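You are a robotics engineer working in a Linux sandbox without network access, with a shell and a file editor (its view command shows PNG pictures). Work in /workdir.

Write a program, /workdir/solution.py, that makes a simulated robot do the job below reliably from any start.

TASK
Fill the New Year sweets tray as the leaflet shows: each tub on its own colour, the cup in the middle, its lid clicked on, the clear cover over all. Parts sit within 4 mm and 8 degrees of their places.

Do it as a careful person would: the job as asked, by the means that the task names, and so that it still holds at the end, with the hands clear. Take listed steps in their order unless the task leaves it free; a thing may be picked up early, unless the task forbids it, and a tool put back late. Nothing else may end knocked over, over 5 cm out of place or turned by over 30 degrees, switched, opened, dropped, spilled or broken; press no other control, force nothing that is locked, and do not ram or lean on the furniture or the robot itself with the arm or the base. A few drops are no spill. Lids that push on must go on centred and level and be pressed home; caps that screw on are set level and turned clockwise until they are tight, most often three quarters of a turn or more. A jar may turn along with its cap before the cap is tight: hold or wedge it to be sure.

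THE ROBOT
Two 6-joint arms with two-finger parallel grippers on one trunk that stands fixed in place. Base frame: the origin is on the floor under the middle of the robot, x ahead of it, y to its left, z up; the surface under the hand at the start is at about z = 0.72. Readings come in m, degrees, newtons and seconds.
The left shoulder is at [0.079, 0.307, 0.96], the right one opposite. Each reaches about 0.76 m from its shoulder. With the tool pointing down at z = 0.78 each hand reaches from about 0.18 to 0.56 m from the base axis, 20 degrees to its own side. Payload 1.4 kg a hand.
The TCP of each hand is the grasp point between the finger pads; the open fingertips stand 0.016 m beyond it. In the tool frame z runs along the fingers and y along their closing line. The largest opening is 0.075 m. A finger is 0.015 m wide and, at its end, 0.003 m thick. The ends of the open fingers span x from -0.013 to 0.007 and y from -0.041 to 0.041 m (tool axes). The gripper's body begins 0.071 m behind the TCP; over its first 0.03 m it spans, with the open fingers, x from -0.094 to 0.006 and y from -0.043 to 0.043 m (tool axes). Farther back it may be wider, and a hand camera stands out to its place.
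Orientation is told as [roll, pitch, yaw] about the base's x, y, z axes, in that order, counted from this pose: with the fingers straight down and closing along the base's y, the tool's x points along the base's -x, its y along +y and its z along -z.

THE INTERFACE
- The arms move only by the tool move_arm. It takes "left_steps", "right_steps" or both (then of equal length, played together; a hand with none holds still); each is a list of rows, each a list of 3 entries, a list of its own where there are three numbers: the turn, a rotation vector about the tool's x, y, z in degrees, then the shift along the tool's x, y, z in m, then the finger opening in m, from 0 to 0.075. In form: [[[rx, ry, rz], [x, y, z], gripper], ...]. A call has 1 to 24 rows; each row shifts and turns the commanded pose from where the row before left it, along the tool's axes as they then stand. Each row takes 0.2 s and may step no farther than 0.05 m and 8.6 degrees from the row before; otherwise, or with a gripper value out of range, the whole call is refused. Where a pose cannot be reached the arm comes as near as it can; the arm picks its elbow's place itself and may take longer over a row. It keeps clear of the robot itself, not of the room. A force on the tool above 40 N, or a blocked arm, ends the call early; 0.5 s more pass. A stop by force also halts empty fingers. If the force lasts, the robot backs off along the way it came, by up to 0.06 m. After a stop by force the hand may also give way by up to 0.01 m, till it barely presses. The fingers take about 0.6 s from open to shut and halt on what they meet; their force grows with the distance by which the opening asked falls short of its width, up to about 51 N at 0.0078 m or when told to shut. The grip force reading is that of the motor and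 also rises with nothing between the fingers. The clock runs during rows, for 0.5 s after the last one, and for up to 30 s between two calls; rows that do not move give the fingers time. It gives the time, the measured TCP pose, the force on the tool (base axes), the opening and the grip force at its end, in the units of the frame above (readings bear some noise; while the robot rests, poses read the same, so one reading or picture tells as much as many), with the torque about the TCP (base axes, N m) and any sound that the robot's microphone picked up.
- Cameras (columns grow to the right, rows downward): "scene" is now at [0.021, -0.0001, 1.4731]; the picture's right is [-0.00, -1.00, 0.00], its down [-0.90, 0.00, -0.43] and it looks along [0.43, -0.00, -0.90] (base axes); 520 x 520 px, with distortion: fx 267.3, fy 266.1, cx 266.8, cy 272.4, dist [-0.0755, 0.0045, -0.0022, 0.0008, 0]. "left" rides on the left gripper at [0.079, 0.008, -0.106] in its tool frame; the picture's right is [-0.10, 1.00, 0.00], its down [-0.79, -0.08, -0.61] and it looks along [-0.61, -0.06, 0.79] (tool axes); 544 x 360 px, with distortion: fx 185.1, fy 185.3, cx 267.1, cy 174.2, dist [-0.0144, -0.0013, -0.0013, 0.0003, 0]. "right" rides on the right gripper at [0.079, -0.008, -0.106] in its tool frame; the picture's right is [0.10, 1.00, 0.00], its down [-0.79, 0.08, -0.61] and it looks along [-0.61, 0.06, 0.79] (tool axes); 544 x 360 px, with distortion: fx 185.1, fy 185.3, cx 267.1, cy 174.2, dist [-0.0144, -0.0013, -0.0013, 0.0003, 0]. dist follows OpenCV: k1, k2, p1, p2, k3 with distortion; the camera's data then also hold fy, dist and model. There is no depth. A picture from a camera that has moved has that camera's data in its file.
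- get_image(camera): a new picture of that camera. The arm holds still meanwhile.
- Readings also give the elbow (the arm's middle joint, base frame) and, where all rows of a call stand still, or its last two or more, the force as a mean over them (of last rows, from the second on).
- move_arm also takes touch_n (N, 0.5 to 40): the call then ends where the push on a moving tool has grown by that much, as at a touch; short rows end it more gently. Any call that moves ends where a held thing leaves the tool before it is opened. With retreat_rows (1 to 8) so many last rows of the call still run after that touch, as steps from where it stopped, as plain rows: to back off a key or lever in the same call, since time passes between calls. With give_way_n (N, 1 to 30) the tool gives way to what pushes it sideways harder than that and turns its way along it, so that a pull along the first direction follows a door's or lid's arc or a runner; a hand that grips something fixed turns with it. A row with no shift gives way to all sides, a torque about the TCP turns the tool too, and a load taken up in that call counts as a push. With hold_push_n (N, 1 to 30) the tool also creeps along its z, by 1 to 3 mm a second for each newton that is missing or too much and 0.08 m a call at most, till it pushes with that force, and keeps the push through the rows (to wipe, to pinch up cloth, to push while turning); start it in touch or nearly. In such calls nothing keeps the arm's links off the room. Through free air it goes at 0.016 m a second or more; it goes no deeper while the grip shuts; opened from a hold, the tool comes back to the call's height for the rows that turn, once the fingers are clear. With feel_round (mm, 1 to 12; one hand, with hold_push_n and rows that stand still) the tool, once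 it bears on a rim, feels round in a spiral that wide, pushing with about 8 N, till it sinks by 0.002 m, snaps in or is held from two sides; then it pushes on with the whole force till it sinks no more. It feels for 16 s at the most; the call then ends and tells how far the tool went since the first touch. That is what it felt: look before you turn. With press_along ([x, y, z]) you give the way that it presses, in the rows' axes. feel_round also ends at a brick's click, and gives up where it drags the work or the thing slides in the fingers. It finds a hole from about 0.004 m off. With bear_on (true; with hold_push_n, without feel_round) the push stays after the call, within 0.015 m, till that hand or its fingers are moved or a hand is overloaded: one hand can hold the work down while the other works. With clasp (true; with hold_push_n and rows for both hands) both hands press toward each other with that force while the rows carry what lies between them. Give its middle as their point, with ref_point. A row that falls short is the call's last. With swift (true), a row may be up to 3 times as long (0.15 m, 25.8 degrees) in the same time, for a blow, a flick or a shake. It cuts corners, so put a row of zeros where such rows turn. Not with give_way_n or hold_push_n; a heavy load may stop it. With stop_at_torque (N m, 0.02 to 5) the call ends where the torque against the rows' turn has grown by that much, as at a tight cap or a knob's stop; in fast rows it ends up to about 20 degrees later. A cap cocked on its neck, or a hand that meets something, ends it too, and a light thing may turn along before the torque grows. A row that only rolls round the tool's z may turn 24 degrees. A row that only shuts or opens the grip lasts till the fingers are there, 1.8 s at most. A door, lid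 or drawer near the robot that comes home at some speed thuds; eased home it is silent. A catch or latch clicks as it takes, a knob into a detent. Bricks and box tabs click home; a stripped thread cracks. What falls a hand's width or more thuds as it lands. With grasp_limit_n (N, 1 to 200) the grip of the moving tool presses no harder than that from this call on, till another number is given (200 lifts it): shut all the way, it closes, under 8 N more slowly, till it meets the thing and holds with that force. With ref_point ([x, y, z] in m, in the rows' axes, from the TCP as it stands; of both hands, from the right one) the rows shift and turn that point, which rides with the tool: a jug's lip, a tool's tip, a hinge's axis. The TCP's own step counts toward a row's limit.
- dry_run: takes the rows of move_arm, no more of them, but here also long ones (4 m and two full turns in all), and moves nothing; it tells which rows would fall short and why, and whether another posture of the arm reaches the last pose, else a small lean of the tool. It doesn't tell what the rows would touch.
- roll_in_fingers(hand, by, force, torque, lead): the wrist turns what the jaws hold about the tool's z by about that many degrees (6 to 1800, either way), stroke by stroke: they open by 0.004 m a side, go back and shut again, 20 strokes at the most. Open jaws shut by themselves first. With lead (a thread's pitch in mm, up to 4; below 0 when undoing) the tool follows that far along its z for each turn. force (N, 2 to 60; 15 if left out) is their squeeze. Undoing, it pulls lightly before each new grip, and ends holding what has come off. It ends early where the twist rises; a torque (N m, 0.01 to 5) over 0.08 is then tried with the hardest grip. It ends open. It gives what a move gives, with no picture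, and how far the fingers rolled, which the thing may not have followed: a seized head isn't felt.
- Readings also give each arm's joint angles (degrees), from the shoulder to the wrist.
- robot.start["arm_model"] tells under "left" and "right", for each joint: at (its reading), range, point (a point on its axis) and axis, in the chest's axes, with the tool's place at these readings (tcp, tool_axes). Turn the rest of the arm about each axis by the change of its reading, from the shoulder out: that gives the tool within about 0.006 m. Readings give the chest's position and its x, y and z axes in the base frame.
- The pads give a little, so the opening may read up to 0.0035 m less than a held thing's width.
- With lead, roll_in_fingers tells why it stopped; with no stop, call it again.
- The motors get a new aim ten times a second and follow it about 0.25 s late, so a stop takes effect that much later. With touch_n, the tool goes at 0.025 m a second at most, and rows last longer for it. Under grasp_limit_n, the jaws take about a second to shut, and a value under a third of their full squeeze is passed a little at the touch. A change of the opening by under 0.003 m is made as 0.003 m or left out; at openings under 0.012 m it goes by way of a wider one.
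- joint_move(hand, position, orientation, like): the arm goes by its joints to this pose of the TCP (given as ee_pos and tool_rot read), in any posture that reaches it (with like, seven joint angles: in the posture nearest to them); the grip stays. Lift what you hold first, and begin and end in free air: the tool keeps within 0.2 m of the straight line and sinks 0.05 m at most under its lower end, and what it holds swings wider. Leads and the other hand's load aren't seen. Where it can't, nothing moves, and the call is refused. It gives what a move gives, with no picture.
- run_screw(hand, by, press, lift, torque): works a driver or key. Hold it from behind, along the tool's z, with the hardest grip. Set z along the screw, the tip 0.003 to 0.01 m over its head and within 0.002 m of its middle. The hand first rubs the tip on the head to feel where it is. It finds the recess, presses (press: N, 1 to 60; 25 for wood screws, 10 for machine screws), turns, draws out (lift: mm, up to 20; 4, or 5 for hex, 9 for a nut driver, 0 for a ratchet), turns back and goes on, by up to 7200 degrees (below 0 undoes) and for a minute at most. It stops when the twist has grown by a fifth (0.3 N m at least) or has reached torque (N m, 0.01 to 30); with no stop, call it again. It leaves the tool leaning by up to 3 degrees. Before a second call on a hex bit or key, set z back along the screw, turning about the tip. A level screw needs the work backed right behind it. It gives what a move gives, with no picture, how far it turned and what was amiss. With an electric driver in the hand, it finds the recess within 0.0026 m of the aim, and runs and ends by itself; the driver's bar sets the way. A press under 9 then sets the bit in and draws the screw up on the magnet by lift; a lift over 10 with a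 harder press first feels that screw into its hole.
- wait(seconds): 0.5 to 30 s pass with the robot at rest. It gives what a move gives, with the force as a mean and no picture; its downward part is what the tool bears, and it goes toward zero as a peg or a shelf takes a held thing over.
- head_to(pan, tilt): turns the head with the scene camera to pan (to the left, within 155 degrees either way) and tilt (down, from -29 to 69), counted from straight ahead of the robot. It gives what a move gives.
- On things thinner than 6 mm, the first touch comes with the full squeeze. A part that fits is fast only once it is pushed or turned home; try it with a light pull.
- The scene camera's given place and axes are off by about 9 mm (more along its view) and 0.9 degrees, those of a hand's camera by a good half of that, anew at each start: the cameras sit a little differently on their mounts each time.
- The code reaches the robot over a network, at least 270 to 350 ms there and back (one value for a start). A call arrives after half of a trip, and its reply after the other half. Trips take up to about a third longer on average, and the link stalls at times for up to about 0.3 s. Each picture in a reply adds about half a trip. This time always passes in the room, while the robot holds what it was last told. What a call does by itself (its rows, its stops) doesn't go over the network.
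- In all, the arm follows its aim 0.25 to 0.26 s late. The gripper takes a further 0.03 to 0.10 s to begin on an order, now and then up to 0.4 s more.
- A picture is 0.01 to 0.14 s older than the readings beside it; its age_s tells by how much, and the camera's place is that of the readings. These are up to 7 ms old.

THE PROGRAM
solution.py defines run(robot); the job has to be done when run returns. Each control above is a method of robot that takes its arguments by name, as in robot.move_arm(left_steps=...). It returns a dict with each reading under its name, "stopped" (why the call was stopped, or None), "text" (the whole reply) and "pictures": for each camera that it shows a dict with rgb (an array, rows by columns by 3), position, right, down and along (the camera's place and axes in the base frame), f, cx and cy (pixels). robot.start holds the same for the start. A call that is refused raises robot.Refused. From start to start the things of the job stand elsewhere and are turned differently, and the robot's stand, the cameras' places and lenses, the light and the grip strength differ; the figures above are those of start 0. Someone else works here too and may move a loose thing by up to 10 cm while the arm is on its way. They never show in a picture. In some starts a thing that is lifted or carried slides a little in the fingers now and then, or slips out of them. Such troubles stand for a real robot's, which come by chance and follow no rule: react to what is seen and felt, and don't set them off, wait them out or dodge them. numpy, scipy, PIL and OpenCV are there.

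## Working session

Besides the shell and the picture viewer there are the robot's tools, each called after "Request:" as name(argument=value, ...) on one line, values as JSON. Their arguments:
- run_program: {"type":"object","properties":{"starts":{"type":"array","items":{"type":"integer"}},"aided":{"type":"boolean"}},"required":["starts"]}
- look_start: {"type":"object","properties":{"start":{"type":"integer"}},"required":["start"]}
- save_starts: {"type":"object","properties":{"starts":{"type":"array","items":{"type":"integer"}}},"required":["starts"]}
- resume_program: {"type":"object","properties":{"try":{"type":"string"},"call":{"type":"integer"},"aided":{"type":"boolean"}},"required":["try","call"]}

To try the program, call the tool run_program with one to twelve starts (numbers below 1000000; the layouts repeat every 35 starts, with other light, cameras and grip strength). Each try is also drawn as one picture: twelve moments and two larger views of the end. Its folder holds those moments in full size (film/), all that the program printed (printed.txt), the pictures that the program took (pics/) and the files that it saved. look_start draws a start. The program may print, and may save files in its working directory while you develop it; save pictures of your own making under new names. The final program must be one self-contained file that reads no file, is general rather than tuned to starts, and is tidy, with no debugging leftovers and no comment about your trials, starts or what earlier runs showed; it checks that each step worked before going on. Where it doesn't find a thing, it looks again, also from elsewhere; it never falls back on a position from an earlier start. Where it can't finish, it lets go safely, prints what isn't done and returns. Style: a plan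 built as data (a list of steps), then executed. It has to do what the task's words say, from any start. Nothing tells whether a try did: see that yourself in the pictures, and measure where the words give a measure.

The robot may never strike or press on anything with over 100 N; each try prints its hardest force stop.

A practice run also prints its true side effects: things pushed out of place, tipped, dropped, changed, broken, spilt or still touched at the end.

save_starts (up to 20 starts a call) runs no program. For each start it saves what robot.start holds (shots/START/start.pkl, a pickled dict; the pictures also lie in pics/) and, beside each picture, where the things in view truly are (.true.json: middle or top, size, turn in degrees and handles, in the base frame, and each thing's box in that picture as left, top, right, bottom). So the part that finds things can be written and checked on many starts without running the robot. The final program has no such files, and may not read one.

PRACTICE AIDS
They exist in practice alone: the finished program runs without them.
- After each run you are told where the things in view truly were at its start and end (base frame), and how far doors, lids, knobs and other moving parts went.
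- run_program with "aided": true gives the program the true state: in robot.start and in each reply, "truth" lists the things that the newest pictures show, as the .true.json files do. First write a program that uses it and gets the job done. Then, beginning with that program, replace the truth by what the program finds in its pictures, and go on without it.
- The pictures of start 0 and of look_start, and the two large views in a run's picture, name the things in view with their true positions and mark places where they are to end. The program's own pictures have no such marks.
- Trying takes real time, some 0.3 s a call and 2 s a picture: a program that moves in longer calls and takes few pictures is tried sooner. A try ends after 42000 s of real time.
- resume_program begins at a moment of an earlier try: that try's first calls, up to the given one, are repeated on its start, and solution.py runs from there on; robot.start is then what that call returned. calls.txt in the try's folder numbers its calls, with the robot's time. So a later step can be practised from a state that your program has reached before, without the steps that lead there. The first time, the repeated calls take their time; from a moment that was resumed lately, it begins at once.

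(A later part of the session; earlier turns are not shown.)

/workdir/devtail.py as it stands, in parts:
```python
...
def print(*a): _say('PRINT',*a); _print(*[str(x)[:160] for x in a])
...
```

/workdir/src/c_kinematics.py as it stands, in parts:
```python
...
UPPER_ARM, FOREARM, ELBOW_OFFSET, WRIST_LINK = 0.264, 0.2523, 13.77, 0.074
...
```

```bash
cd /workdir && cat src/g_job.py; cat devtail.py; cat build.py; cat lg.sh rp.sh
```

```text
# ---------------------------------------------------------------- the job

GATE = 0.015


class Job:
    """The steps of the plan, and the skills of which they are made."""

    def __init__(self, robot):
        self.robot = robot
        self.arms = {hand: Arm(robot, hand) for hand in SIDE}
        self.table = Table()
        self.head_error = shift()
        self.is_calibrated = False
        self.held = None  # the move under way, from the grip to the release
        self.bungled = []  # tool poses at which a move that has failed began
        self.shunned = defaultdict(list)  # places at which a closer look has not shown the thing
        robot.head_to(pan=0, tilt=62)

    def is_done(self, action, name):
        has_clicked = any(arm.has_heard_snap for arm in self.arms.values())
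        return {"calibrate": self.is_calibrated, "place": name in self.table.seated,
                "click": has_clicked and name in self.table.seated}[action]

    # getting about

    def travel(self, arm, pose):
        """Up if need be, across and down to the pose, with the other arm out of the way."""
        for other in self.arms.values():
            if other is not arm and pose is not arm.home:
                self.park(other)
        points = hand_points(max(arm.opening, 0))
        if self.held and self.held.hand == arm.hand:
            points = np.vstack([points, carried(inverse(self.held.grip), SHAPES[self.held.name].corners)])
        ways = routes(self.table, arm.hand, arm.pose, pose, points)
        way = next(filter(arm.can_follow, ways[:10]), ways[0])
        arm.settle(way[0], 0.004)
        if not arm.follow(way[1:]) and not is_near(arm.pose, way[-1], 0.04, 20):
            raise Trouble(f"the {arm.hand} hand is stuck on its way")
        arm.settle(way[-1], 0.004)
        if arm.settle(pose, 0.002) > 0.02:
            raise Trouble(f"the {arm.hand} hand does not get where it should")

    def park(self, arm):
        if not is_near(arm.pose, arm.home, 0.05, 15):
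            self.travel(arm, arm.home)

    # looking from the head

    def overview(self):
        view = View(self.robot.get_image(camera="scene")["pictures"]["scene"])
        view.pose = view.pose @ self.head_error
        return view

    def survey(self):
        """With the arms parked, check where everything is."""
        for arm in self.arms.values():
            self.park(arm)
        table, view = self.table, self.overview()
        self.track_tray(view)
        for name in list(THINGS)[1:] if self.is_calibrated else []:
            if name not in table.poses or not self.is_still_there(view, name):
                table.forget(name)
                pose = discover(view, name, table.blockers("tray"), self.shunned[name])
                if pose is not None:
                    table.put(name, pose)
        table.map_clutter(view)

    def track_tray(self, view):
        table = self.table
        if "tray" in table.poses:
            tray, blockers = table.filled_tray(), table.blockers("tray", *table.seated)
            pose = search(view, tray, table.poses["tray"], 0.006, 0.002, blockers=blockers)
            if scores(view, tray, pose[None], blockers)[0] > 0.4:
                return
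        pose = discover(view, "tray")
        table.put("tray", self.seek("tray") if pose is None else pose)
        table.read_spots(view)
        table.poses.update({name: table.seat(name) for name in THINGS if name in table.seated})

    def is_still_there(self, view, name):
        table, shape = self.table, SHAPES[name]
        if name in table.seated:
            face = carried(table.poses[name], shape.face)
            covered = "cover" in table.seated - {name} or not view.shows(face, table.blockers(name)).any()
            return covered or tint_errors(name, np.median(view.tints(face), 0)) < 1.5
        blockers = table.blockers(name, "tray")
        return merit(view, name, search(view, shape, table.poses[name], 0.01, 0.002, blockers=blockers), blockers) > 0.45

    def seek(self, name):
        """Look for a thing that the head does not see, with the hands from several places."""
        for sideways, arm in product((0.08, 0.36), self.arms.values()):
            self.travel(arm, shift(0.3, sideways * SIDE[arm.hand], 0.92) @ DOWN)
            pose = discover(arm.look(), name, self.table.blockers(name, "tray"), self.shunned[name])
            if pose is not None:
                return pose
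        self.shunned[name].clear()
        raise Trouble(f"the {name} is nowhere to be seen")

    # looking from a hand

    def measure(self, view, name, thorough=False):
        """Refine the pose of a thing that the view shows. Returns whether it has been found."""
        table, shape, guess = self.table, SHAPES[name], self.table.poses[name]
        on_tray = norm((guess - table.poses["tray"])[:2, 3]) < TRAY.radius + 0.02
        blockers = table.blockers(name, *["tray"] * int(on_tray))
        searches = [(0.012, 0.002, (-8, 0, 8)), (0.04, 0.005, span(0, 350, 10))]
        for reach, step, yaws in searches[:1 + thorough]:
            pose = search(view, shape, guess if on_tray else upright(guess, TABLE), reach, step,
                          [0] if shape.is_round else yaws, (0, 0.004, 0.008) if on_tray else [0], blockers)
            pose, agreement = fit(view, shape, pose, ANYHOW if on_tray else UPRIGHT, blockers)
            if agreement > 0.55:
                table.put(name, pose)
                return True
        return False

    def measure_tray(self, view, blockers=()):
        table = self.table
        tray, blockers = table.filled_tray(), [*blockers, *table.blockers("tray", *table.seated)]
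        pose = search(view, tray, upright(table.poses["tray"], TABLE), 0.012, 0.002, (-3, 0, 3), blockers=blockers)
        pose, agreement = fit(view, tray, pose, (0.005, 0.005, 0.002, 0.5, 0.5, 3), blockers)
        if agreement < 0.45:
            raise Trouble("the tray is not where it was")
        table.put("tray", pose)

    def measure_grip(self, view):
        """See how the thing sits between the pads: as it was gripped, unless it has plainly slid."""
        move, shape = self.held, SHAPES[self.held.name]
        width = self.arms[move.hand].opening if shape is TUB else shape.width
        squeezed = Assembly([(shape, np.diag([width / shape.width, 1, 1, 1]))])
        expected = view.tool @ inverse(move.grip)
        slides = (expected @ shift(z=shape.hold) @ turn("x", span(-15, 15, 5))[:, None]
                  @ shift(*lattice([0], span(-0.01, 0.01, 0.002), span(-0.014, 0.006, 0.002) - shape.hold).T)
                  ).reshape(-1, 4, 4)
        kept = fit(view, squeezed, expected, HELD, reaches=(3, 2, 2))
        slid = fit(view, squeezed, slides[scores(view, squeezed, slides, slack=1).argmax()], SLID, reaches=(3, 2, 2))
        kept_score, slid_score = scores(view, squeezed, np.array([kept[0], slid[0]]))
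        pose, agreement = slid if slid_score > kept_score + 0.12 else kept
        if agreement < 0.4:
            raise Trouble(f"the {move.name} does not sit well in the fingers")
        move.grip = inverse(pose) @ view.tool
        return pose

    # the steps

    def calibrate(self, name):
        """Find the errors of both arms and all cameras from views of the empty tray."""
        table, arms, rough = self.table, list(self.arms.values()), self.table.poses[name]
        for arm in arms:
            arm.sightings = []
        for arm in arms:
            views = []
            for tool in calibration_poses(table, arm.hand):
                self.travel(arm, tool)
                views.append(view := arm.look())
                reach, step = (0.024, 0.004) if arm.sightings else (0.06, 0.006)
                pose = search(view, TRAY, table.poses[name], reach, step, (-5, 0, 5), (-2 * step, 0, 2 * step))
                pose, _ = fit(view, TRAY, pose, (0.01, 0.01, 0.01, 3, 3, 5), reaches=(8, 6, 4))
                pose, agreement = fit(view, TRAY, pose, (0.01, 0.01, 0.01, 3, 3, 5), reaches=(3, 2, 2))
                if agreement > 0.6:
                    arm.sightings.append((joint_angles(arm.hand, view.reading)[0], inverse(view.pose) @ pose))
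                    table.poses[name], _ = solve_errors(arms, upright(rough, TABLE))
            if len(arm.sightings) < 4:
                raise Trouble(f"the {arm.hand} camera does not show the tray clearly")
            arm.find_fingers(views)
            table.poses[name], worst = solve_errors(arms, upright(rough, TABLE))
            if worst > 8:
                raise Trouble("the tray has moved during the calibration")
            self.park(arm)
        view = self.overview()
        seen = search(view, TRAY, table.poses[name], 0.048, 0.004, (-2, 2))
        seen, agreement = fit(view, TRAY, seen, (0.01, 0.01, 0.012, 0.7, 0.7, 1.5))
        if agreement < 0.5:
            raise Trouble("the head does not show the tray clearly")
        self.head_error = self.head_error @ inverse(view.pose) @ table.poses[name] @ inverse(seen) @ view.pose
        self.is_calibrated = True

    def place(self, name):
        """Make the next move that brings the thing to its seat."""
        if name not in self.table.poses:
            self.table.put(name, self.seek(name))
        move = self.aim(name)
        self.pick_up(move)
        self.set_down()
        self.check(move)
        self.bungled.pop()

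    def aim(self, name):
        """Hover over the thing to be moved and look, until the look confirms the plan."""
        table, arms = self.table, self.arms.values()
        move = next_move(table, arms, name, self.bungled)
        for _ in range(4):
            arm, planned = self.arms[move.hand], move
            if arm.order < FULL_OPENING:
                arm.grip(FULL_OPENING)
            self.bungled.append(move.pick)
            self.travel(arm, shift(z=HOVER) @ move.pick)
            self.bungled.pop()
            view = arm.look()
            if not self.measure(view, move.name, thorough=True):
                self.shunned[move.name].append(table.poses.pop(move.name)[:3, 3])
                raise Trouble(f"the {move.name} is not where it was seen")
            for other in table.poses.keys() - table.seated - {"tray", move.name}:
                if view.shows(carried(table.poses[other], SHAPES[other].face)).all() and is_near(
                        table.poses[other], move.pick, 0.16, 360):
                    self.measure(view, other)
            move = next_move(table, arms, name, self.bungled)
            if (move.name, move.hand) == (planned.name, planned.hand) and is_near(move.pick, planned.pick, 0.015, 25):
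                break
        else:
            raise Trouble(f"the {name} is seen in a new place at each look")
        return move

    def pick_up(self, move):
        arm, shape = self.arms[move.hand], SHAPES[move.name]
        self.bungled.append(move.pick)
        arm.settle(shift(z=HOVER) @ move.pick, 0.002)
        arm.settle(shift(z=shape.height - shape.hold + 0.008) @ move.pick, 0.001)
        if arm.sink(move.pick) > 0.004:
            raise Trouble(f"the fingers do not get down beside the {move.name}")
        arm.settle(move.pick, 0.001, passes=2)
        arm.grip(0, shape.force)
        if abs(arm.opening - shape.width + 0.002) > 0.005:
            arm.grip(FULL_OPENING)
            raise Trouble(f"the grip has missed the {move.name}")
        self.table.forget(move.name)
        if shape is LID:
            for each in self.arms.values():
                each.has_heard_snap = False
        grip = move.grip @ inverse(move.pick) @ arm.pose
        self.held = replace(move, grip=shift(move.grip[0, 3] - grip[0, 3]) @ grip)  # the pads have centred it
        arm.rise(0.025)

    def set_down(self):
        """Carry the held thing over its end, line it up by eye, lower it and let it go."""
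        table, move = self.table, self.held
        arm, shape = self.arms[move.hand], SHAPES[move.name]

        def goal():
            return move.end if move.aside else table.seat(move.name) @ move.end

        highest = max(table.poses[name][2, 3] + SHAPES[name].height for name in ["tray", *table.seated])
        height = 0.03 if move.aside else max(0.03, highest + 0.012 - goal()[2, 3])
        self.travel(arm, shift(z=height) @ goal() @ move.grip)
        for sway in SWAYS:
            view = arm.look()
            seen = self.measure_grip(view)
            if not move.aside:
                self.measure_tray(view, solids_of([(shape, seen)]))
            target = goal() @ shift(*sway) @ move.grip
            if not move.aside and tool_costs(table, arm.hand, target[None], shape.width)[0] >= 10 * BLOCKED:
                raise Trouble(f"the {move.name} cannot be seated as it sits in the fingers")
            arm.settle(shift(z=height) @ target, 0.001)
            arm.settle(shift(z=GATE + 0.005) @ target, 0.001, passes=2)
            arm.settle(shift(z=GATE) @ target, 0.0005, passes=8)
            if arm.sink(target) < (0.015 if move.aside else 0.007):
                break
            height = GATE + 0.01
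            arm.settle(shift(z=height) @ target)
        else:
            raise Trouble(f"the {move.name} does not go down into its place")
        self.release(arm, goal() if move.aside else table.seat(move.name))

    def release(self, arm, pose):
        name, shape = self.held.name, SHAPES[self.held.name]
        arm.grip(loose_opening(shape))
        self.table.put(name, pose)
        self.held = None
        arm.rise(HOVER)
        arm.grip(FULL_OPENING)

    def check(self, move):
        """Look at the thing that has been let go, and note it as seated if it is."""
        table, name, view = self.table, move.name, self.arms[move.hand].look()
        if not move.aside:
            self.measure_tray(view)
        if not self.measure(view, name):
            raise Trouble(f"the {name} is not where it was set down")
        if not move.aside:
            off = inverse(table.seat(name)) @ table.poses[name]
            height, tilt = (0.008, 8) if name == "lid" else (0.003, 4)
            if norm(off[:2, 3]) > 0.0035 or off[2, 3] > height or tilt_of(off) > tilt or (
                    name in TUBS and abs(yaw_of(off)) > 6):
                raise Trouble(f"the {name} does not sit right")
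            table.seated.add(name)

    def click(self, name):
        """Press the lid home with the shut fingertips."""
        table = self.table
        arm, tool = press_pose(table, list(self.arms.values()))
        arm.grip(0)
        self.travel(arm, shift(z=0.02) @ tool)
        arm.settle(shift(z=0.006) @ tool, 0.001)
        for _ in range(14):
            arm.follow([shift(z=arm.pose[2, 3] - tool[2, 3] - 0.006) @ tool])
            if arm.has_heard_snap:
                break
        arm.settle(shift(z=HOVER) @ tool, passes=6)
        arm.grip(FULL_OPENING)
        view = arm.look()
        self.measure_tray(view)
        if not self.measure(view, name) or not arm.has_heard_snap:
            raise Trouble("the lid has not clicked on")

    def let_go(self):
        """After trouble: put down what is still held, and lift the hands clear."""
        if self.held:
            arm, shape = self.arms[self.held.hand], SHAPES[self.held.name]
            if arm.opening > shape.width / 2:
                arm.rise(0.03)
                self.held = way_out(self.table, self.held, arm.pose)
                self.set_down()
            self.held = None
        for arm in self.arms.values():
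            if arm.pose[2, 3] < TABLE + 0.07:
                arm.rise(HOVER)
            if arm.order < FULL_OPENING:
                arm.grip(FULL_OPENING)


SWAYS = 0.001 * np.array([(0.3, 0), (1.0, 0), (0.3, 1.2), (0.3, -1.2), (-1.0, 0)])

PLAN = [("calibrate", "tray"),
        *[("place", tub) for tub in TUBS],
        ("place", "cup"),
        ("place", "lid"),
        ("click", "lid"),
        ("place", "cover")]
PATIENCE = 12


def run(robot):
    job, attempts, step = Job(robot), Counter(), PLAN[0]
    while step and attempts[step] < PATIENCE:
        try:
            job.let_go()
            job.survey()
            step = next((step for step in PLAN if not job.is_done(*step)), None)
            if step:
                getattr(job, step[0])(step[1])
        except (Trouble, robot.Refused) as trouble:
            print(f"{' '.join(step)}: {trouble}")
        attempts[step] += 1
    for step in PLAN:
        if not job.is_done(*step):
            print("not done:", *step)


# ================================================================ DEV TAIL
import pickle as _pk, time as _tm, traceback as _tb, sys as _sys
_NAMES={'pumpkin seed tub':'green tub','coconut ribbon tub':'pink tub','candied kumquat tub':'orange tub','lotus seed tub':'white tub','candied tamarind tub':'brown tub','candied ginger tub':'yellow tub','melon seed cup':'cup','gold cup lid':'lid','clear tray cover':'cover','lacquer sweets tray':'tray'}
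_LOG=[]; _TXT=[]; _TRUE={}; _J=[]
def _say(*a): _TXT.append(f'[{len(_LOG)}] '+' '.join(str(x) for x in a))
def _mm(v): return np.round(np.array(v)*1e3,1).tolist()
def _p6(d): return np.round(d*[1e3,1e3,1e3,1,1,1],1).tolist()
class _Rec:
    def __init__(s,r): s._r=r; s.start=r.start; s.Refused=r.Refused
    def __getattr__(s,n):
        def f(**k):
            r=getattr(s._r,n)(**k); _LOG.append((n,k,dict(r)))
            for t in r.get('truth') or []:
                if t['name'] in _NAMES and n=='get_image': _TRUE[_NAMES[t['name']]]=t
            x={a:b for a,b in r.items() if 'out of reach' in a or 'short' in a or a=='heard' or (a=='stopped' and b)}
            if x: _say('   !!',str(x)[:300])
            return r
        return f
def _vs(name,pose):
    t=_TRUE.get(name)
    if not t: return f'at {_mm(pose[:3,3])} yaw {yaw_of(pose):.0f} tilt {tilt_of(pose):.1f}'
    c=carried(pose,np.array([[0,0,SHAPES[name].height/2]]))[0]
    y=wrapped(yaw_of(pose)-t['yaw']-90*(name=='tray')) if name in TUBS+['tray'] else 0
    return f"err {_mm(c-t['centre'])} yaw {y:.1f} tilt {tilt_of(pose):.1f}/{t.get('tilt')} true {t['centre']} {t['yaw']}"
def _wrap(owner,name,after):
    get=(lambda:globals()[name]) if owner is None else (lambda:getattr(owner,name)); f=get()
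    def g(*a,**k):
        r=f(*a,**k); after(r,*a,**k); return r
    if owner is None: globals()[name]=g
    else: setattr(owner,name,g)
_AG=[0]; _SC=[0]
_wrap(None,'scores',lambda r,*a,**k:len(r)==2 and _SC.__setitem__(0,r.round(2).tolist()))
_wrap(None,'fit',lambda r,*a,**k:_AG.__setitem__(0,round(r[1],2)))
def _desc(m): return f"{m.name}{'*' if m.aside else ''} {m.hand} lean {np.degrees(np.arctan2(-m.grip[2,0],-m.grip[2,2])):.0f} cant {np.degrees(np.arcsin(m.pick[2,1])):.0f} tilt {tilt_of(m.end):.0f} cost {m.cost:.1f} pick {_mm(m.pick[:3,3])} q {joint_angles(m.hand,m.pick)[0].round().tolist()}"
_wrap(None,'next_move',lambda r,*a:_say('plan',_desc(r)))
_wrap(None,'discover',lambda r,v,n,*a:_say(' discover',n,None if r is None else _vs(n,r)))
_wrap(None,'solve_errors',lambda r,arms,t:_say(' cal ag',_AG[0],'worst',round(r[1],1),_vs('tray',r[0])))
_wrap(Job,'calibrate',lambda r,j,n:[_say('errors',a.hand,a.errors[:6].round(2).tolist(),_p6(a.errors[6:])) for a in j.arms.values()]+[_say('head',_p6(difference(j.head_error,shift())),j.table.directions)])
_wrap(Job,'measure',lambda r,j,v,n,**k:_say(' measure',n,r,_AG[0],_vs(n,j.table.poses[n]),'off '+str(_p6(difference(inverse(j.table.seat(n))@j.table.poses[n],shift()))) if (n!='lid' or 'cup' in j.table.poses) and is_near(j.table.seat(n),j.table.poses[n],0.03,360) else ''))
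_wrap(Job,'measure_tray',lambda r,j,*a:_say(' tray',_AG[0],_vs('tray',j.table.poses['tray'])))
def _mg(f):
    def g(j,v):
        g0=j.held.grip; r=f(j,v); _say(' grip',_SC[0],_vs(j.held.name,r),'slid',_p6(difference(g0@inverse(j.held.grip),shift()))); return r
    return g
Job.measure_grip=_mg(Job.measure_grip)
def _st(f):
    def g(a,pose,tolerance=0.003,passes=4):
        n=len(_LOG); r=f(a,pose,tolerance,passes)
        if tolerance<0.0015 or r>0.008: _say('   settle',tolerance,len(_LOG)-n,_p6(difference(a.pose,pose)))
        return r
    return g
Arm.settle=_st(Arm.settle)
_wrap(Arm,'sink',lambda r,a,p,**k:_say('   sink',_p6(difference(a.pose,p)),a.reply[a.hand+'_contact_force']))
_wrap(Arm,'grip',lambda r,a,o,*f:o==0 and _say('   shut',a.opening,a.reply[a.hand+'_grip_force']))
_wrap(Job,'survey',lambda r,j:(_J.append(j),_say('== survey t',_LOG[-1][2].get('t'),'cpu',round(_tm.process_time()),'seated',len(j.table.seated),'missing',[n for n in THINGS if n not in j.table.poses])))
_print=print
def print(*a): _say('PRINT',*a); _print(*[str(x)[:160] for x in a])
_run=run
def run(robot):
    try: _run(_Rec(robot))
    except Exception: _say(_tb.format_exc()); _print(_tb.format_exc()[-700:])
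    finally:
        if type(robot).__name__=='Replay': _print('\n'.join(_TXT[-robot.replay:]))
        else:
            open('log.txt','w').write('\n'.join(_TXT)+'\n'); _pk.dump((dict(robot.start),_LOG),open('log.pkl','wb'))
import glob,sys
s=''.join(open(f).read() for f in sorted(glob.glob('/workdir/src/*.py')))
if 'dev' in sys.argv: s+=open('/workdir/devtail.py').read()
open('/workdir/solution.py','w').write(s); compile(s,'solution.py','exec'); print(len(s.split('\n')),'lines')
#!/bin/bash
# lg.sh RUN FROM TO : compact log between call numbers
awk -v a=${2:-0} -v b=${3:-99999} '{n=substr($1,2)+0; if(substr($0,1,1)=="["&&n>=a&&n<=b) print}' runs/${1/./_start}/log.txt | grep -v 'cal ag\|every row\|settle 0.001' | sed "s/ true \[.*\] [-0-9.]* / /; s/ true \[.*//; s/pick \[.*//; s/, /,/g; s/hand out of reach,approached as far as the arm can/OOR/" | cut -c1-${W:-140}
#!/bin/bash
cd /workdir; printf '%s\n' "$@" | sed 's/\./_start/' | OMP_NUM_THREADS=1 xargs -P2 -n1 timeout 550 python rep.py
```

```bash
cd /workdir && ls; ls runs | tail -30; cat rep.py; cat t12.py; cat t14.py
```

```text
__pycache__
ba.py
ba2.pkl
ba2.py
ba3.py
build.py
cal1.py
cal2.pkl
cal2.py
cal3.py
cal4.py
cal5.py
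cams1.pkl
dev.py
devtail.py
ed.py
exp007.py
exp012.py
exp013.py
explib.py
feas.py
head.pkl
held.pkl
hit.pkl
kin.py
lg.sh
mkhead.py
mont.py
mt1.pkl
pics
r29.pkl
r33.pkl
rep.py
rp.sh
runs
scene_truth.pkl
shots
solution.py
src
start0
summ.py
t1.py
t10.py
t11.py
t12.py
t13.py
t14.py
t15.py
t16.py
t17.py
t18.py
t19.py
t2.py
t20.py
t21.py
t22.py
t23.py
t24.py
t25.py
t26.py
t27.py
t28.py
t29.py
t3.py
t30.py
t31.py
t32.py
t33.py
t34.py
t35.py
t36.py
t37.py
t38.py
t39.py
t4.py
t40.py
t5.py
t6.py
t7.py
t8.py
t9.py
v
vis0.py
002_start1
004_start0
005_start1
006_start1
007_start1
008_start1
009_start1
010_start1
011_start1
012_start1
013_start1
014_start0
014_start13
014_start16
014_start2
014_start23
014_start3
014_start4
014_start5
014_start6
014_start7
014_start8
014_start9
"""replay a run with its own solution.py; collects the state at each hand-camera measurement"""
import pickle,sys,runpy,copy,io,contextlib
import numpy as np
class Stop(BaseException): pass
class Refused(Exception): pass
class Replay:
    Refused=Refused; replay=1
    def __init__(s,run,n): s.start,s.log=pickle.load(open(f'/workdir/runs/{run}/log.pkl','rb')); s.i=0; s.n=min(n,len(s.log))
    def __getattr__(s,name):
        def f(**k):
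            if s.i>=s.n: raise Stop
            n,kk,r=s.log[s.i]; s.i+=1; assert n==name,(s.i,n,name); return r
        return f
def states(run,n=10**9):
    G={}; exec(compile(open(f'/workdir/runs/{run}/solution.py').read(),'sol','exec'),G); R=Replay(run,n); out=[]
    for m in ('measure','measure_tray','measure_grip'):
        def w(f,m):
            def g(j,v,*a,**k):
                e=dict(i=R.i,kind=m,arg=a[0] if m=='measure' else None,pic=v.picture,pose=v.pose,tool=v.tool,blockers=v.blockers,poses=dict(j.table.poses),seated=set(j.table.seated),dirs=j.table.directions,held=j.held and (j.held.name,j.held.grip),truth=R.log[R.i-1][2].get('truth'))
                out.append(e)
                try: return f(j,v,*a,**k)
                finally: e['after']=dict(j.table.poses); e['grip']=j.held and j.held.grip; e['ag']=G['_AG'][0]
            return g
        setattr(G['Job'],m,w(getattr(G['Job'],m),m))
    with contextlib.redirect_stdout(io.StringIO()):
        try: G['run'](R)
        except Stop: pass
    return out,G
if __name__=='__main__':
    for run in sys.argv[1:]: pickle.dump(states(run)[0],open(f'/workdir/runs/{run}/states.pkl','wb'))
from dev import *
from kin import truth
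from multiprocessing import Pool
import time,sys,types
DIR={'green tub':30,'yellow tub':90,'brown tub':150,'white tub':-150,'orange tub':-90,'pink tub':-30}
def desc(m):
    g=m.grip; lean=np.degrees(np.arctan2(-g[2,0],-g[2,2])); c=np.degrees(np.arcsin(m.pick[2,1]))
    return f"{m.name[:2]}{'*' if m.aside else ''}:{m.hand[0]}{lean:.0f}{f'c{c:.0f}' if abs(c)>1 else ''}{f't{tilt_of(m.end):.0f}' if tilt_of(m.end)>1 else ''}({m.cost:.0f})"
def one(s):
    T=Table(); tr=truth(s); T.poses=true_poses(tr.values() if isinstance(tr,dict) else tr); T.directions=DIR
    T.room[:]=np.minimum(T.poses['tray'][0,3]+0.14-CELLS[...,0],1); T.room[-1]=1
    arms=[types.SimpleNamespace(hand=h,pose=standing(0.17,0.47*SIDE[h],0.93,50*SIDE[h])@DOWN) for h in SIDE]; o=[]; t0=time.time()
    for n in TUBS+['cup','lid','cover']:
        for k in range(4):
            try: m=next_move(T,arms,n,[])
            except Trouble as e: o.append('FAIL '+n); break
            o.append(desc(m)); T.poses[m.name]=m.end if m.aside else T.seat(n)
            if not m.aside: break
        T.poses[n]=T.seat(n); T.seated.add(n)
    return f'{s} '+' '.join(o)+f' {time.time()-t0:.0f}s'
for l in Pool(2).map(one,[int(a) for a in sys.argv[1:]] or range(35)): print(l)
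from dev import *
import sys,functools
@functools.cache
def states(run): return pickle.load(open('runs/'+run.replace('.','_start')+'/states.pkl','rb'))
def vw(e):
    v=View(e['pic']); v.pose=e['pose']; v.tool=e['tool']; v.blockers=e['blockers']; return v
def show(e,k=2,tag=''):
    v=vw(e)
    if e['kind']=='measure_grip': it=[(SHAPES[e['held'][0]],e['tool']@inverse(e['grip']))]
    elif e['kind']=='measure': it=[(SHAPES[e['arg']],e['after'][e['arg']])]
    else:
        T=Table(); T.poses=e['after']; T.seated=e['seated']; it=[(T.filled_tray(),T.poses['tray'])]
    im=overlay(v,it,k,crop=190); cv2.putText(im,f"{tag} {e['i']} {e['kind'][7:]} {e['arg'] or ''} {e['ag']}",(3,14),0,.5,(255,255,0)); return im
if __name__=='__main__':
    ims=[]
    for a in sys.argv[1:]:
        run,i,*w=a.split(':'); E=[e for e in states(run) if e['i']==int(i) and (e['kind']=='measure_tray')==(w==['t'])]
        ims.append(show(E[0],1.5 if E[0]['arg']=='cover' else 2.5,run[4:]))
    sheet(ims,4)
```

View /workdir/start0/pics/000_scene.png

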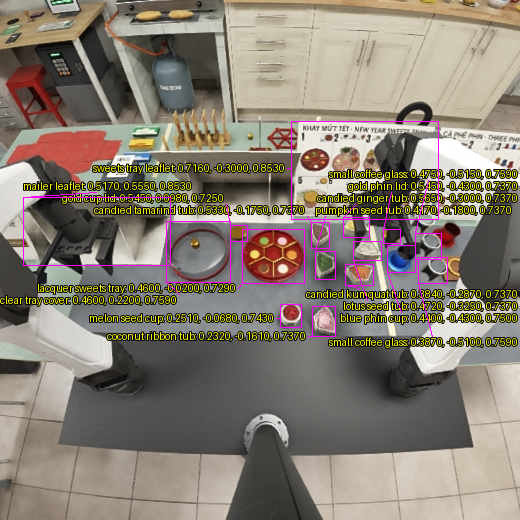

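```bash
cd /workdir; cat dev.py; ./lg.sh 014.3 60 200 | head -70
```

```text
import glob, json, pickle
for f in sorted(glob.glob('/workdir/src/*.py')): exec(compile(open(f).read(),f,'exec'))
from PIL import Image
NAMES={'pumpkin seed tub':'green tub','coconut ribbon tub':'pink tub','candied kumquat tub':'orange tub','lotus seed tub':'white tub','candied tamarind tub':'brown tub','candied ginger tub':'yellow tub','melon seed cup':'cup','gold cup lid':'lid','clear tray cover':'cover','lacquer sweets tray':'tray'}
def shape_of(n): return {'cup':CUP,'lid':LID,'cover':COVER,'tray':TRAY}.get(n,TUB)
def true_poses(things):
    return {NAMES[t['name']]:standing(t['centre'][0],t['centre'][1],t['centre'][2]-shape_of(NAMES[t['name']]).height/2,t['yaw']+(90 if 'lacq' in t['name'] else 0)) for t in things if t['name'] in NAMES}
def overlay(view,items,k=3,blockers=(),crop=None):
    im=cv2.resize(view.picture['rgb'],None,fx=k,fy=k,interpolation=cv2.INTER_CUBIC); al=[]
    for shape,pose in items:
        for e in shape.edges(carried(inverse(pose),view.eye[None])[0]):
            P=carried(pose,e.points); s=view.shows(P,blockers)
            for u,ok in zip(view.pixels(P),s):
                if np.abs(u).max()<2000: cv2.circle(im,tuple(int(a) for a in np.round((u+.5)*k-.5)),1,(0,255,255) if ok else (255,0,255),-1); al.append(u)
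    if crop:
        c=(np.clip(np.min(al,0),0,None)+np.clip(np.max(al,0),None,im.shape[1::-1]))/2*k; im=np.array(Image.fromarray(im).crop((int(c[0])-crop,int(c[1])-crop,int(c[0])+crop,int(c[1])+crop)))
    return im
def sheet(ims,cols,out='/workdir/v/a.png'):
    h=max(i.shape[0] for i in ims);w=max(i.shape[1] for i in ims); W=np.zeros((h*((len(ims)+cols-1)//cols),w*cols,3),np.uint8)
    for k,i in enumerate(ims): W[k//cols*h:k//cols*h+i.shape[0],k%cols*w:k%cols*w+i.shape[1]]=i
    Image.fromarray(W).save(out)
np.set_printoptions(suppress=True,linewidth=200)
[65] errors left [-0.7,-0.49,0.49,-0.5,-0.5,-0.51] [1.7,-1.4,0.9,-0.1,-0.1,-0.2]
[65] errors right [-1.01,0.79,-0.33,2.3,0.51,-2.85] [1.1,-2.6,7.0,-0.3,-0.3,-0.6]
[65] head [-14.7,-6.6,-6.5,-0.3,0.6,1.3] {'green tub': np.float64(30.0),'pink tub': np.float64(330.0),'orange tub': np.float64(270.0),'white
[66]  discover green tub err [-3.4,-7.0,0.2] yaw -0.3 tilt 0.2/0
[66]  discover pink tub err [-2.9,-2.1,0.3] yaw -0.5 tilt 0.2/0
[66]  discover orange tub err [-4.3,-7.0,0.3] yaw -2.9 tilt 0.2/0
[66]  discover white tub err [-3.2,-8.8,0.1] yaw -1.4 tilt 0.1/0
[66]  discover brown tub err [-1.8,-8.3,0.2] yaw -3.4 tilt 0.1/0
[66]  discover yellow tub err [-2.2,-4.8,0.3] yaw -1.4 tilt 0.2/0
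[66]  discover cup err [0.2,-1.2,0.3] yaw 0.0 tilt 0.1/0
[66]  discover lid err [-1.4,-1.7,0.4] yaw 0.0 tilt 0.0/0
[66]  discover cover err [4.1,-3.6,-0.1] yaw 0.0 tilt 0.1/0
[66] == survey t None cpu 15 seated 0 missing []
[66] plan green tub left lean 35 cant 0 tilt 0 cost 10.9 
[71]  measure green tub True 0.8 err [-3.9,-10.1,3.9] yaw -1.5 tilt 0.4/0 
[71]  measure yellow tub True 0.86 err [-4.5,-7.8,2.7] yaw -0.7 tilt 1.2/0 
[71]  measure brown tub True 0.7 err [-2.1,-11.5,3.5] yaw -2.1 tilt 0.7/0 
[71] plan green tub left lean 35 cant -0 tilt 0 cost 8.7 
[79]    sink [0.0,0.4,-1.1,0.1,0.2,-0.0] [-3.1,1.9,0.3]
[80]    shut 0.0525 7.7
[87]  grip [0.57,0.57] err [0.2,-6.8,0.5] yaw -1.8 tilt 2.6/0 slid [0.2,0.8,0.4,-2.3,0.0,-0.1]
[87]  tray 0.69 err [-0.5,-5.4,0.9] yaw -0.4 tilt 0.4/0
[93]    settle 0.0005 3 [-0.3,0.3,-0.6,-0.1,-0.1,0.1]
[96]    sink [0.8,-0.8,0.6,-0.3,0.0,0.0] [-0.1,-0.5,1.2]
[101]  tray 0.77 err [-0.7,-7.4,1.1] yaw -0.5 tilt 0.4/0
[101]  measure green tub True 0.72 err [-1.7,-6.1,2.0] yaw -1.0 tilt 0.9/0 off [-0.4,1.3,1.0,-0.8,0.6,0.5]
[105] == survey t None cpu 19 seated 1 missing []
[105] plan pink tub left lean 40 cant 0 tilt 4 cost 9.8 
[109]  measure pink tub True 0.82 err [-4.0,-7.0,3.1] yaw -0.2 tilt 0.3/0 
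[109] plan pink tub left lean 40 cant -0 tilt 4 cost 7.6 
[113]    sink [-0.1,-0.2,0.8,-0.2,-0.3,0.2] [-1.0,0.7,-1.6]
[114]    shut 0.0525 9.5
[121]  grip [0.67,0.67] err [-0.5,-4.5,3.0] yaw 0.3 tilt 4.4/4 slid [-0.4,-0.0,0.1,1.6,0.1,0.6]
[121]  tray 0.67 err [1.3,-0.6,-0.0] yaw -1.0 tilt 0.8/0
[126]    settle 0.0005 1 [0.4,-0.0,-0.3,-0.1,0.0,0.1]
[128]    sink [-0.3,-2.5,4.6,-0.2,-0.3,-0.3] [-3.2,1.2,3.5]
[133]  tray 0.53 err [0.9,-4.0,1.8] yaw -1.0 tilt 0.8/0
[133]  measure pink tub True 0.67 err [-1.1,-6.9,3.0] yaw -1.5 tilt 1.1/0 off [-0.8,-2.1,0.9,-0.1,-0.3,0.5]
[137] == survey t None cpu 23 seated 2 missing []
[137] plan orange tub* right lean 20 cant 0 tilt 0 cost 8.8 
[144]  measure orange tub True 0.82 err [-8.3,-7.4,-1.4] yaw -0.5 tilt 0.3/0 
[144]  measure white tub True 0.7 err [-9.2,-8.2,-2.2] yaw -0.9 tilt 0.3/0 
[144] plan orange tub* right lean 20 cant -0 tilt 0 cost 7.6 
[151]    sink [-1.5,-0.2,-0.2,-0.0,0.1,0.2] [-1.6,-0.9,0.9]
[154]    shut 0.0525 7.8
[162]  grip [0.92,0.95] err [-6.0,-4.0,0.3] yaw -0.7 tilt 0.5/1 slid [-0.3,-0.3,-0.5,-0.7,0.0,0.1]
[167]    settle 0.0005 3 [0.0,-0.0,-0.6,0.1,-0.0,-0.1]
[169]    sink [0.0,0.1,0.3,0.1,-0.2,0.2] [1.2,0.2,2.1]
[173]  measure orange tub True 0.92 err [-6.5,-3.4,-0.3] yaw -0.6 tilt 0.7/0 
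[178] == survey t None cpu 25 seated 2 missing []
[178] plan orange tub left lean 10 cant -0 tilt 0 cost 2.7 
[182]  measure orange tub True 0.81 err [-5.8,-6.5,5.0] yaw -1.0 tilt 0.5/0 
[182]  measure yellow tub True 0.94 err [-3.2,-7.4,3.1] yaw -0.3 tilt 1.2/0 
[182] plan orange tub left lean 10 cant -0 tilt 0 cost 0.2 
[187]    sink [0.6,-1.6,0.7,-0.1,-0.2,-0.1] [1.9,-4.3,-1.2]
[190]    shut 0.0525 8.6
[197]  grip [0.53,0.62] err [-0.1,-5.7,2.5] yaw -1.3 tilt 3.4/1 slid [0.7,0.6,0.3,2.6,-0.7,-0.2]
[197]  tray 0.72 err [-0.2,-4.5,1.7] yaw -0.6 tilt 0.2/0
```

```bash
cd /workdir && OMP_NUM_THREADS=1 timeout 550 python t12.py
```

```text
0 gr:l35c-7(10) pi*:r-10(11) pi:r40(5) or:r10(2) wh:r10(1) br:r30(3) ye:r25c-7(15) cu:r25(5) li:l20(10) co:l15(1) 2s
1 gr*:r5(11) gr:l35(6) pi*:l-10(11) pi:r40(4) or:l30c7(9) wh:r5(2) br:r20(3) ye:r40c-7(18) cu:l25(4) li:l30(7) co:l5(1) 2s
2 gr:l35(6) pi:l5t8(10) or*:r-10(9) or:l15(2) wh*:r5(8) wh:l10(3) br*:r35c-7(13) br:l10(3) ye*:r15c14(15) ye:l10(3) cu:l25(4) li:l-15(12) co:l5(1) 3s
3 gr:l35(6) pi:l35(7) or:r20(3) wh:r20(2) br:l40c7(16) ye:l10(3) cu:l-10(5) li:l-10(2) co:l5(1) 1s
4 gr*:r-10(12) gr:l35(6) pi:l-10(2) or*:r-5(9) or:l10(2) wh:r30(4) br:r30(3) ye*:r50c-7(21) ye:l10(3) cu:r35(4) li:l25(8) co:l5(1) 2s
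5 gr*:r10(13) gr:l35(6) pi:r35(4) or*:r10(9) or:r10(3) wh:r10(2) br:r25c14(18) ye:r20c-14(16) cu:r25(4) li:l35(12) co:l30(2) 2s
6 gr*:r5(12) gr:l35(6) pi:r40(5) or*:r10(8) or:r10(3) wh:r10(2) br:r5c7(16) ye:r20(8) cu:r15(4) li:l20(10) co:l15(1) 2s
7 gr*:r-15c7(22) gr:l35(6) pi:r40(6) or:r10(2) wh:r10(1) br:r10(3) ye:r35c7(9) cu:l25(4) li:l15(10) co:l5(1) 1s
8 gr*:r0(25) gr:l40t12(19) pi:r40(4) or*:r5(8) or:r20(3) wh:r10c7(5) br:r15c-7(8) ye:r30c-7(11) cu:r25(4) co*:l20(9) li:l50(8) co:r25(2) 2s
9 gr*:r-10(12) gr:l35(6) pi:r40(4) or*:r5(8) or:r10(3) wh:r10(1) br:r5c14(20) ye*:r30c14(20) ye:r20(2) cu:r25(4) co*:l5(8) li:l35(7) co:r15(2) 2s
10 gr*:r-5(11) gr:l35(5) pi*:r0(11) pi:r40(5) or:r25(2) wh:r-5t4(6) br:r30c14(13) ye*:r-25c7(23) ye:l10(3) cu:l20(4) li:l5(1) co:l5(1) 2s
11 gr*:r30c-7(22) gr:l35(6) pi*:l0(12) pi:r40(5) or:r10(2) wh:r10(2) br:r10(2) ye*:r45(12) ye:l10(3) cu:r-20(5) li:l15(10) co:l5(1) 2s
12 gr:l0(11) pi:l-10(2) or*:r-10(9) or:l10(2) wh:r30(3) br:l35c7(8) ye*:r50c-7(15) ye:l10(2) cu:l25(4) li:l30(7) co:l5(1) 2s
13 gr*:r10c-7(24) gr:l40t8(15) pi*:r5(11) pi:r40(5) or:r20(2) wh:r10(1) br*:r10(8) br:r15(1) ye*:r40c14(23) ye:l35(4) cu:r25(4) li:r25(3) co:l40(4) 2s
14 gr:r5t8(11) pi*:r-10(11) pi:r40(4) or:r10(1) wh:l10(2) br:r0c-7(7) ye*:r10(9) ye:l10(3) cu:l25(4) li:l20(10) co:l15(1) 2s
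15 gr:l35(6) pi:l40(5) or:r25(3) wh*:r25c-7(11) wh:l10(2) br:l35c14(22) ye*:l10(9) ye:l10(1) cu:l20(4) li:l5(1) co:l5(1) 2s
16 gr*:r-15c7(14) gr:l35(5) pi*:r10(21) pi:r50t4(14) or:r45(5) wh*:r5(9) wh:l10(3) br*:r35c-25(36) br:l10(3) ye*:r0c25(31) ye:l15(3) cu:l25(4) li:l25(16) co:l20(2) 3s
17 gr:l35(5) pi:l-10(2) or:r25(3) wh:r30(4) br:l35(4) ye*:r10c7(21) ye:l10(3) cu:l25(4) li:l10(9) co:l5(1) 1s
18 gr*:r15(12) gr:l35(6) pi*:r0(11) pi:r40(5) or:r20(3) wh:r5(3) br:r25(2) ye:r50c-7(12) cu:l20(5) li:l20(2) co:l20(1) 1s
19 gr*:r10(12) gr:l35(6) pi*:l-10c-14(18) pi:r40(4) or:r15(1) wh:r5(2) br*:r30c-7(22) br:l10(3) ye:r40c-7(17) cu:l25(4) li:l10(9) co:l5(1) 2s
20 gr:l35c7(9) pi:r40c-7(11) or*:r10(9) or:l25(4) wh:r20t4(7) br*:r25c-14(18) br:l10(3) ye*:r-25c7(18) ye:l10(2) cu:l25(4) li:l25(6) co:l15(1) 2s
21 gr:r30t4(7) pi:r35(5) or*:r-10(9) or:r10(2) wh:r10(1) br:r15c7(12) ye:r10c-7(16) cu:r10(5) li:r-5(2) co:l25(2) 2s
22 gr*:r5(12) gr:l35(7) pi:r40(4) or*:l10(9) or:l20(3) wh:l40(5) br*:r15c20(25) br:l10(2) ye*:r5c14(19) ye:l10(3) cu:l25(4) li:l25(8) co:l15(1) 2s
23 gr*:r5(11) gr:l35(6) pi:r25(6) or:r10(1) wh:r5(2) br:r25(2) ye:r20c-14(21) cu:r25(5) co*:l5(8) li:l35(7) co:r15(2) 2s
24 gr*:r-5c-7(13) gr:l35(6) pi:l-5t4(6) or:r15(2) wh:r5(2) br:r45(6) ye:r45c-7(15) cu:l25(4) li:l5(1) co:l5(1) 1s
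25 gr*:r10(11) gr:l40(5) pi*:l-5(11) pi:r40(5) or:r10(1) wh:r10(2) br:r35c7(14) ye:r30c-7(15) cu:r20(4) li:l25(3) co:l15(1) 2s
26 gr:l35(5) pi:r40(5) or:r15(3) wh:r5(2) br:r20(3) ye:r40(16) cu:l20(4) li:l10(9) co:l5(1) 1s
27 gr:l35c7(10) pi*:r10(11) pi:r40(3) or*:r5(9) or:l20(3) wh:r40(8) br*:r-5c-14(22) br:l15(3) ye:l15(3) cu:l20(4) li:l25(10) co:l15(1) 2s
28 gr*:r0c7(13) gr:l35(4) pi*:r10(12) pi:r40(4) or:r20(2) wh:r10(2) br:l10(2) ye*:r20c14(21) ye:l10(3) cu:r25(4) li:l20(2) co:l20(1) 2s
29 gr*:r10(11) gr:l35(4) pi:r35(5) or:r10(1) wh:r10(1) br:r10c7(14) ye:r30c-7(18) cu:r25(4) li:l25(2) co:l25(2) 1s
30 gr*:r-10(12) gr:l35(5) pi:r40(4) or*:r-15(9) or:r10(3) wh:r10(2) br:r40(4) ye:r30(3) cu:l25(4) li:l15(6) co:l15(1) 1s
31 gr*:l0(12) gr:l35(5) pi:r40(6) or:l15(4) wh:r10(2) br:r20c7(14) ye:r40(6) cu:l25(5) li:l10(9) co:l5(1) 1s
32 gr*:r10(12) gr:l35(5) pi:l30t4(8) or:l10(3) wh:r10(2) br:r20(2) ye*:r-25c7(19) ye:l10(2) cu:l-10(5) li:l10(9) co:l5(1) 1s
33 gr:l35(6) pi:l-5t4(9) or:r35(4) wh*:r10(9) wh:l10(3) br*:r25c-14(22) br:l10(3) ye*:r35c14(20) ye:l10(2) cu:l25(4) li:l20(5) co:l5(1) 2s
34 gr:r-5t4(7) pi*:r0(11) pi:r40(4) or*:r-10c-14(16) or:r10(2) wh:r10(2) br:r5c7(14) ye:r25c-7(14) cu:r20(4) li:l25(8) co:l25(2) 2s
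```

```bash
cd /workdir && for r in 0 2 3 4 5 6 7 8 9 13 16 23; do echo "--- $r"; grep -n "left the tool" runs/014_start$r/log.txt | grep '!!' | while IFS=: read n rest; do head -$n runs/014_start$r/log.txt | grep 'plan ' | tail -1 | cut -c1-110; echo "$rest" | cut -c1-160; tail -n +$n runs/014_start$r/log.txt | grep -m2 'discover' | cut -c1-150; done; done; python - <<'E'
import pickle,numpy as np
s,log=pickle.load(open('/workdir/runs/014_start16/log.pkl','rb'))
for j in s['arm_model']['left']['joints'] if 'joints' in s['arm_model']['left'] else s['arm_model']['left']: print(j)
E
```

```text
--- 0
--- 2
[304] plan white tub* right lean -5 cant 0 tilt 0 cost 10.0 pick [482.7, -152.1, 755.9] q [15.0, 66.0, 55.0, 6
[319]    !! {'stopped': 'stopped in row 8 (right hand): the held thing left the tool; the commanded pose is now the measured one'}
--- 3
--- 4
[105] plan green tub left lean 35 cant -0 tilt 0 cost 5.2 pick [317.2, 41.8, 760.7] q [-44.0, 25.0, 138.0, -19
[117]    !! {'stopped': 'stopped in row 9 (left hand): the held thing left the tool; the commanded pose is now the measured one'}
--- 5
[350] plan brown tub right lean 20 cant 14 tilt 0 cost 12.6 pick [609.8, -233.0, 757.9] q [9.0, 63.0, 60.0, 43
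[368]    !! {'stopped': 'stopped in row 1 (right hand): the held thing left the tool; the commanded pose is now the measured one'}
--- 6
--- 7
[526] plan yellow tub left lean 35 cant -0 tilt 0 cost 1.8 pick [375.1, 137.1, 757.8] q [-29.0, 25.0, 140.0, -
[534]    !! {'stopped': 'stopped in row 1 (left hand): the held thing left the tool; the commanded pose is now the measured one'}
[546]  discover yellow tub err [-0.8, -2.7, 0.2] yaw -1.0 tilt 0.1/0 true [0.388, 0.144, 0.737] 76.0
[697]  discover cover err [34.9, -269.4, -0.1] yaw 0.0 tilt 0.1/0 true [0.461, 0.278, 0.759] -91.0
--- 8
--- 9
[210] plan brown tub* right lean 35 cant -14 tilt 0 cost 15.9 pick [621.2, -241.6, 759.0] q [1.0, 63.0, 64.0, 
[248]    !! {'stopped': 'stopped in row 3 (right hand): the held thing left the tool; the commanded pose is now the measured one'}
--- 13
--- 16
[369] plan brown tub* right lean 25 cant -25 tilt 0 cost 27.1 pick [649.7, -67.1, 756.4] q [21.0, 73.0, 45.0, 
[383]    !! {'stopped': 'stopped in row 1 (right hand): the held thing left the tool; the commanded pose is now the measured one'}
--- 23
at
range
point
axis
slides
tcp
tool_axes
```

```bash
cd /workdir && ./lg.sh 014.2 304 360 | head -30; echo; ./lg.sh 014.4 105 150 | head -24; echo; ./lg.sh 014.7 526 550 | head -20; python - <<'E'
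import pickle,numpy as np,glob
from dev import *
s,log=pickle.load(open('/workdir/runs/014_start16/log.pkl','rb'))
print(s['arm_model']['left']['range'])
# stretch reached vs out-of-reach
for f in sorted(glob.glob('runs/014*/log.pkl')):
    s,log=pickle.load(open(f,'rb')); b=[];oor=[]
    for n,k,r in log:
        if n=='move_arm':
            h='left' if 'left_steps' in k else 'right'; q=r[h+'_joint angles']; b.append(q[3])
            if any('out of reach' in x for x in r): oor.append(round(q[3]))
    print(f[5:16],min(b),oor)
for bend in (20,25,30,35,40): print(bend,np.sqrt(UPPER_ARM**2+FOREARM**2+2*UPPER_ARM*FOREARM*np.cos(np.radians(bend-ELBOW_OFFSET))).round(4))
E
```

```text
[304]  measure white tub True 1.0 err [3.4,-1.5,-1.6] yaw 0.7 tilt 0.2/0 
[304]  measure yellow tub True 0.86 err [2.0,-0.8,-0.6] yaw 0.7 tilt 0.4/0 
[304] plan white tub* right lean -5 cant 0 tilt 0 cost 10.0 
[312]    sink [-1.0,-1.2,0.7,-0.0,0.1,-0.2] [-7.9,-1.1,1.1]
[314]    shut 0.0525 7.9
[319]    !! {'stopped': 'stopped in row 8 (right hand): the held thing left the tool; the commanded pose is now the measured one'}
[319] PRINT place white tub: stopped in row 8 (right hand): the held thing left the tool; the commanded pose is now the measured one
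[324] Traceback (most recent call last):

[105]  measure green tub True 0.86 err [0.6,4.4,3.1] yaw 2.0 tilt 0.8/0 
[105]  measure cup False 0.42 err [6.9,5.8,0.3] yaw 0.0 tilt 0.1/0 
[105] plan green tub left lean 35 cant -0 tilt 0 cost 5.2 
[111]    sink [-1.1,-0.1,-1.5,0.1,0.1,-0.2] [0.5,-0.2,0.4]
[113]    shut 0.0525 7.3
[117]    !! {'stopped': 'stopped in row 9 (left hand): the held thing left the tool; the commanded pose is now the measured one'}
[117] PRINT place green tub: stopped in row 9 (left hand): the held thing left the tool; the commanded pose is now the measured one
[121] Traceback (most recent call last):

[526]  measure yellow tub True 0.88 err [-3.3,-2.0,0.1] yaw -0.2 tilt 0.5/0 
[526]  measure cup True 0.98 err [-3.8,-2.9,-1.1] yaw 0.0 tilt 0.8/0 
[526] plan yellow tub left lean 35 cant -0 tilt 0 cost 1.8 
[530]    sink [-0.4,0.9,-0.9,0.2,0.0,-0.1] [-2.6,0.5,1.9]
[532]    shut 0.0524 8.0
[534]    !! {'stopped': 'stopped in row 1 (left hand): the held thing left the tool; the commanded pose is now the measured one'}
[534] PRINT place yellow tub: stopped in row 1 (left hand): the held thing left the tool; the commanded pose is now the measured one
[541] PRINT place yellow tub: the yellow tub does not sit well in the fingers
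[546]  discover yellow tub err [-0.8,-2.7,0.2] yaw -1.0 tilt 0.1/0
[546] == survey t None cpu 54 seated 5 missing []
[546] plan yellow tub left lean 35 cant 0 tilt 0 cost 6.3 
[549]  measure yellow tub True 0.87 err [-3.3,-3.4,-0.2] yaw -0.5 tilt 0.5/0 
[549]  measure cup True 0.99 err [-5.2,-3.7,-1.4] yaw 0.0 tilt 0.5/0 
[549] plan yellow tub left lean 35 cant 0 tilt 0 cost 4.8 
[[-148.0, 173.0], [-88.0, 118.0], [0.0, 0.0], [2.0, 175.0], [-88.0, 88.0], [2.0, 178.0], [-118.0, 118.0]]
014_start0/ 44.5 []
014_start13 40.9 []
014_start16 33.2 []
014_start2/ 38.3 []
014_start23 37.8 []
014_start3/ 36.3 []
014_start4/ 41.4 []
014_start5/ 46.8 []
014_start6/ 36.6 [148]
014_start7/ 37.1 []
014_start8/ 39.5 []
014_start9/ 33.5 []
20 0.5155
25 0.5138
30 0.5111
35 0.5075
40 0.5028
```

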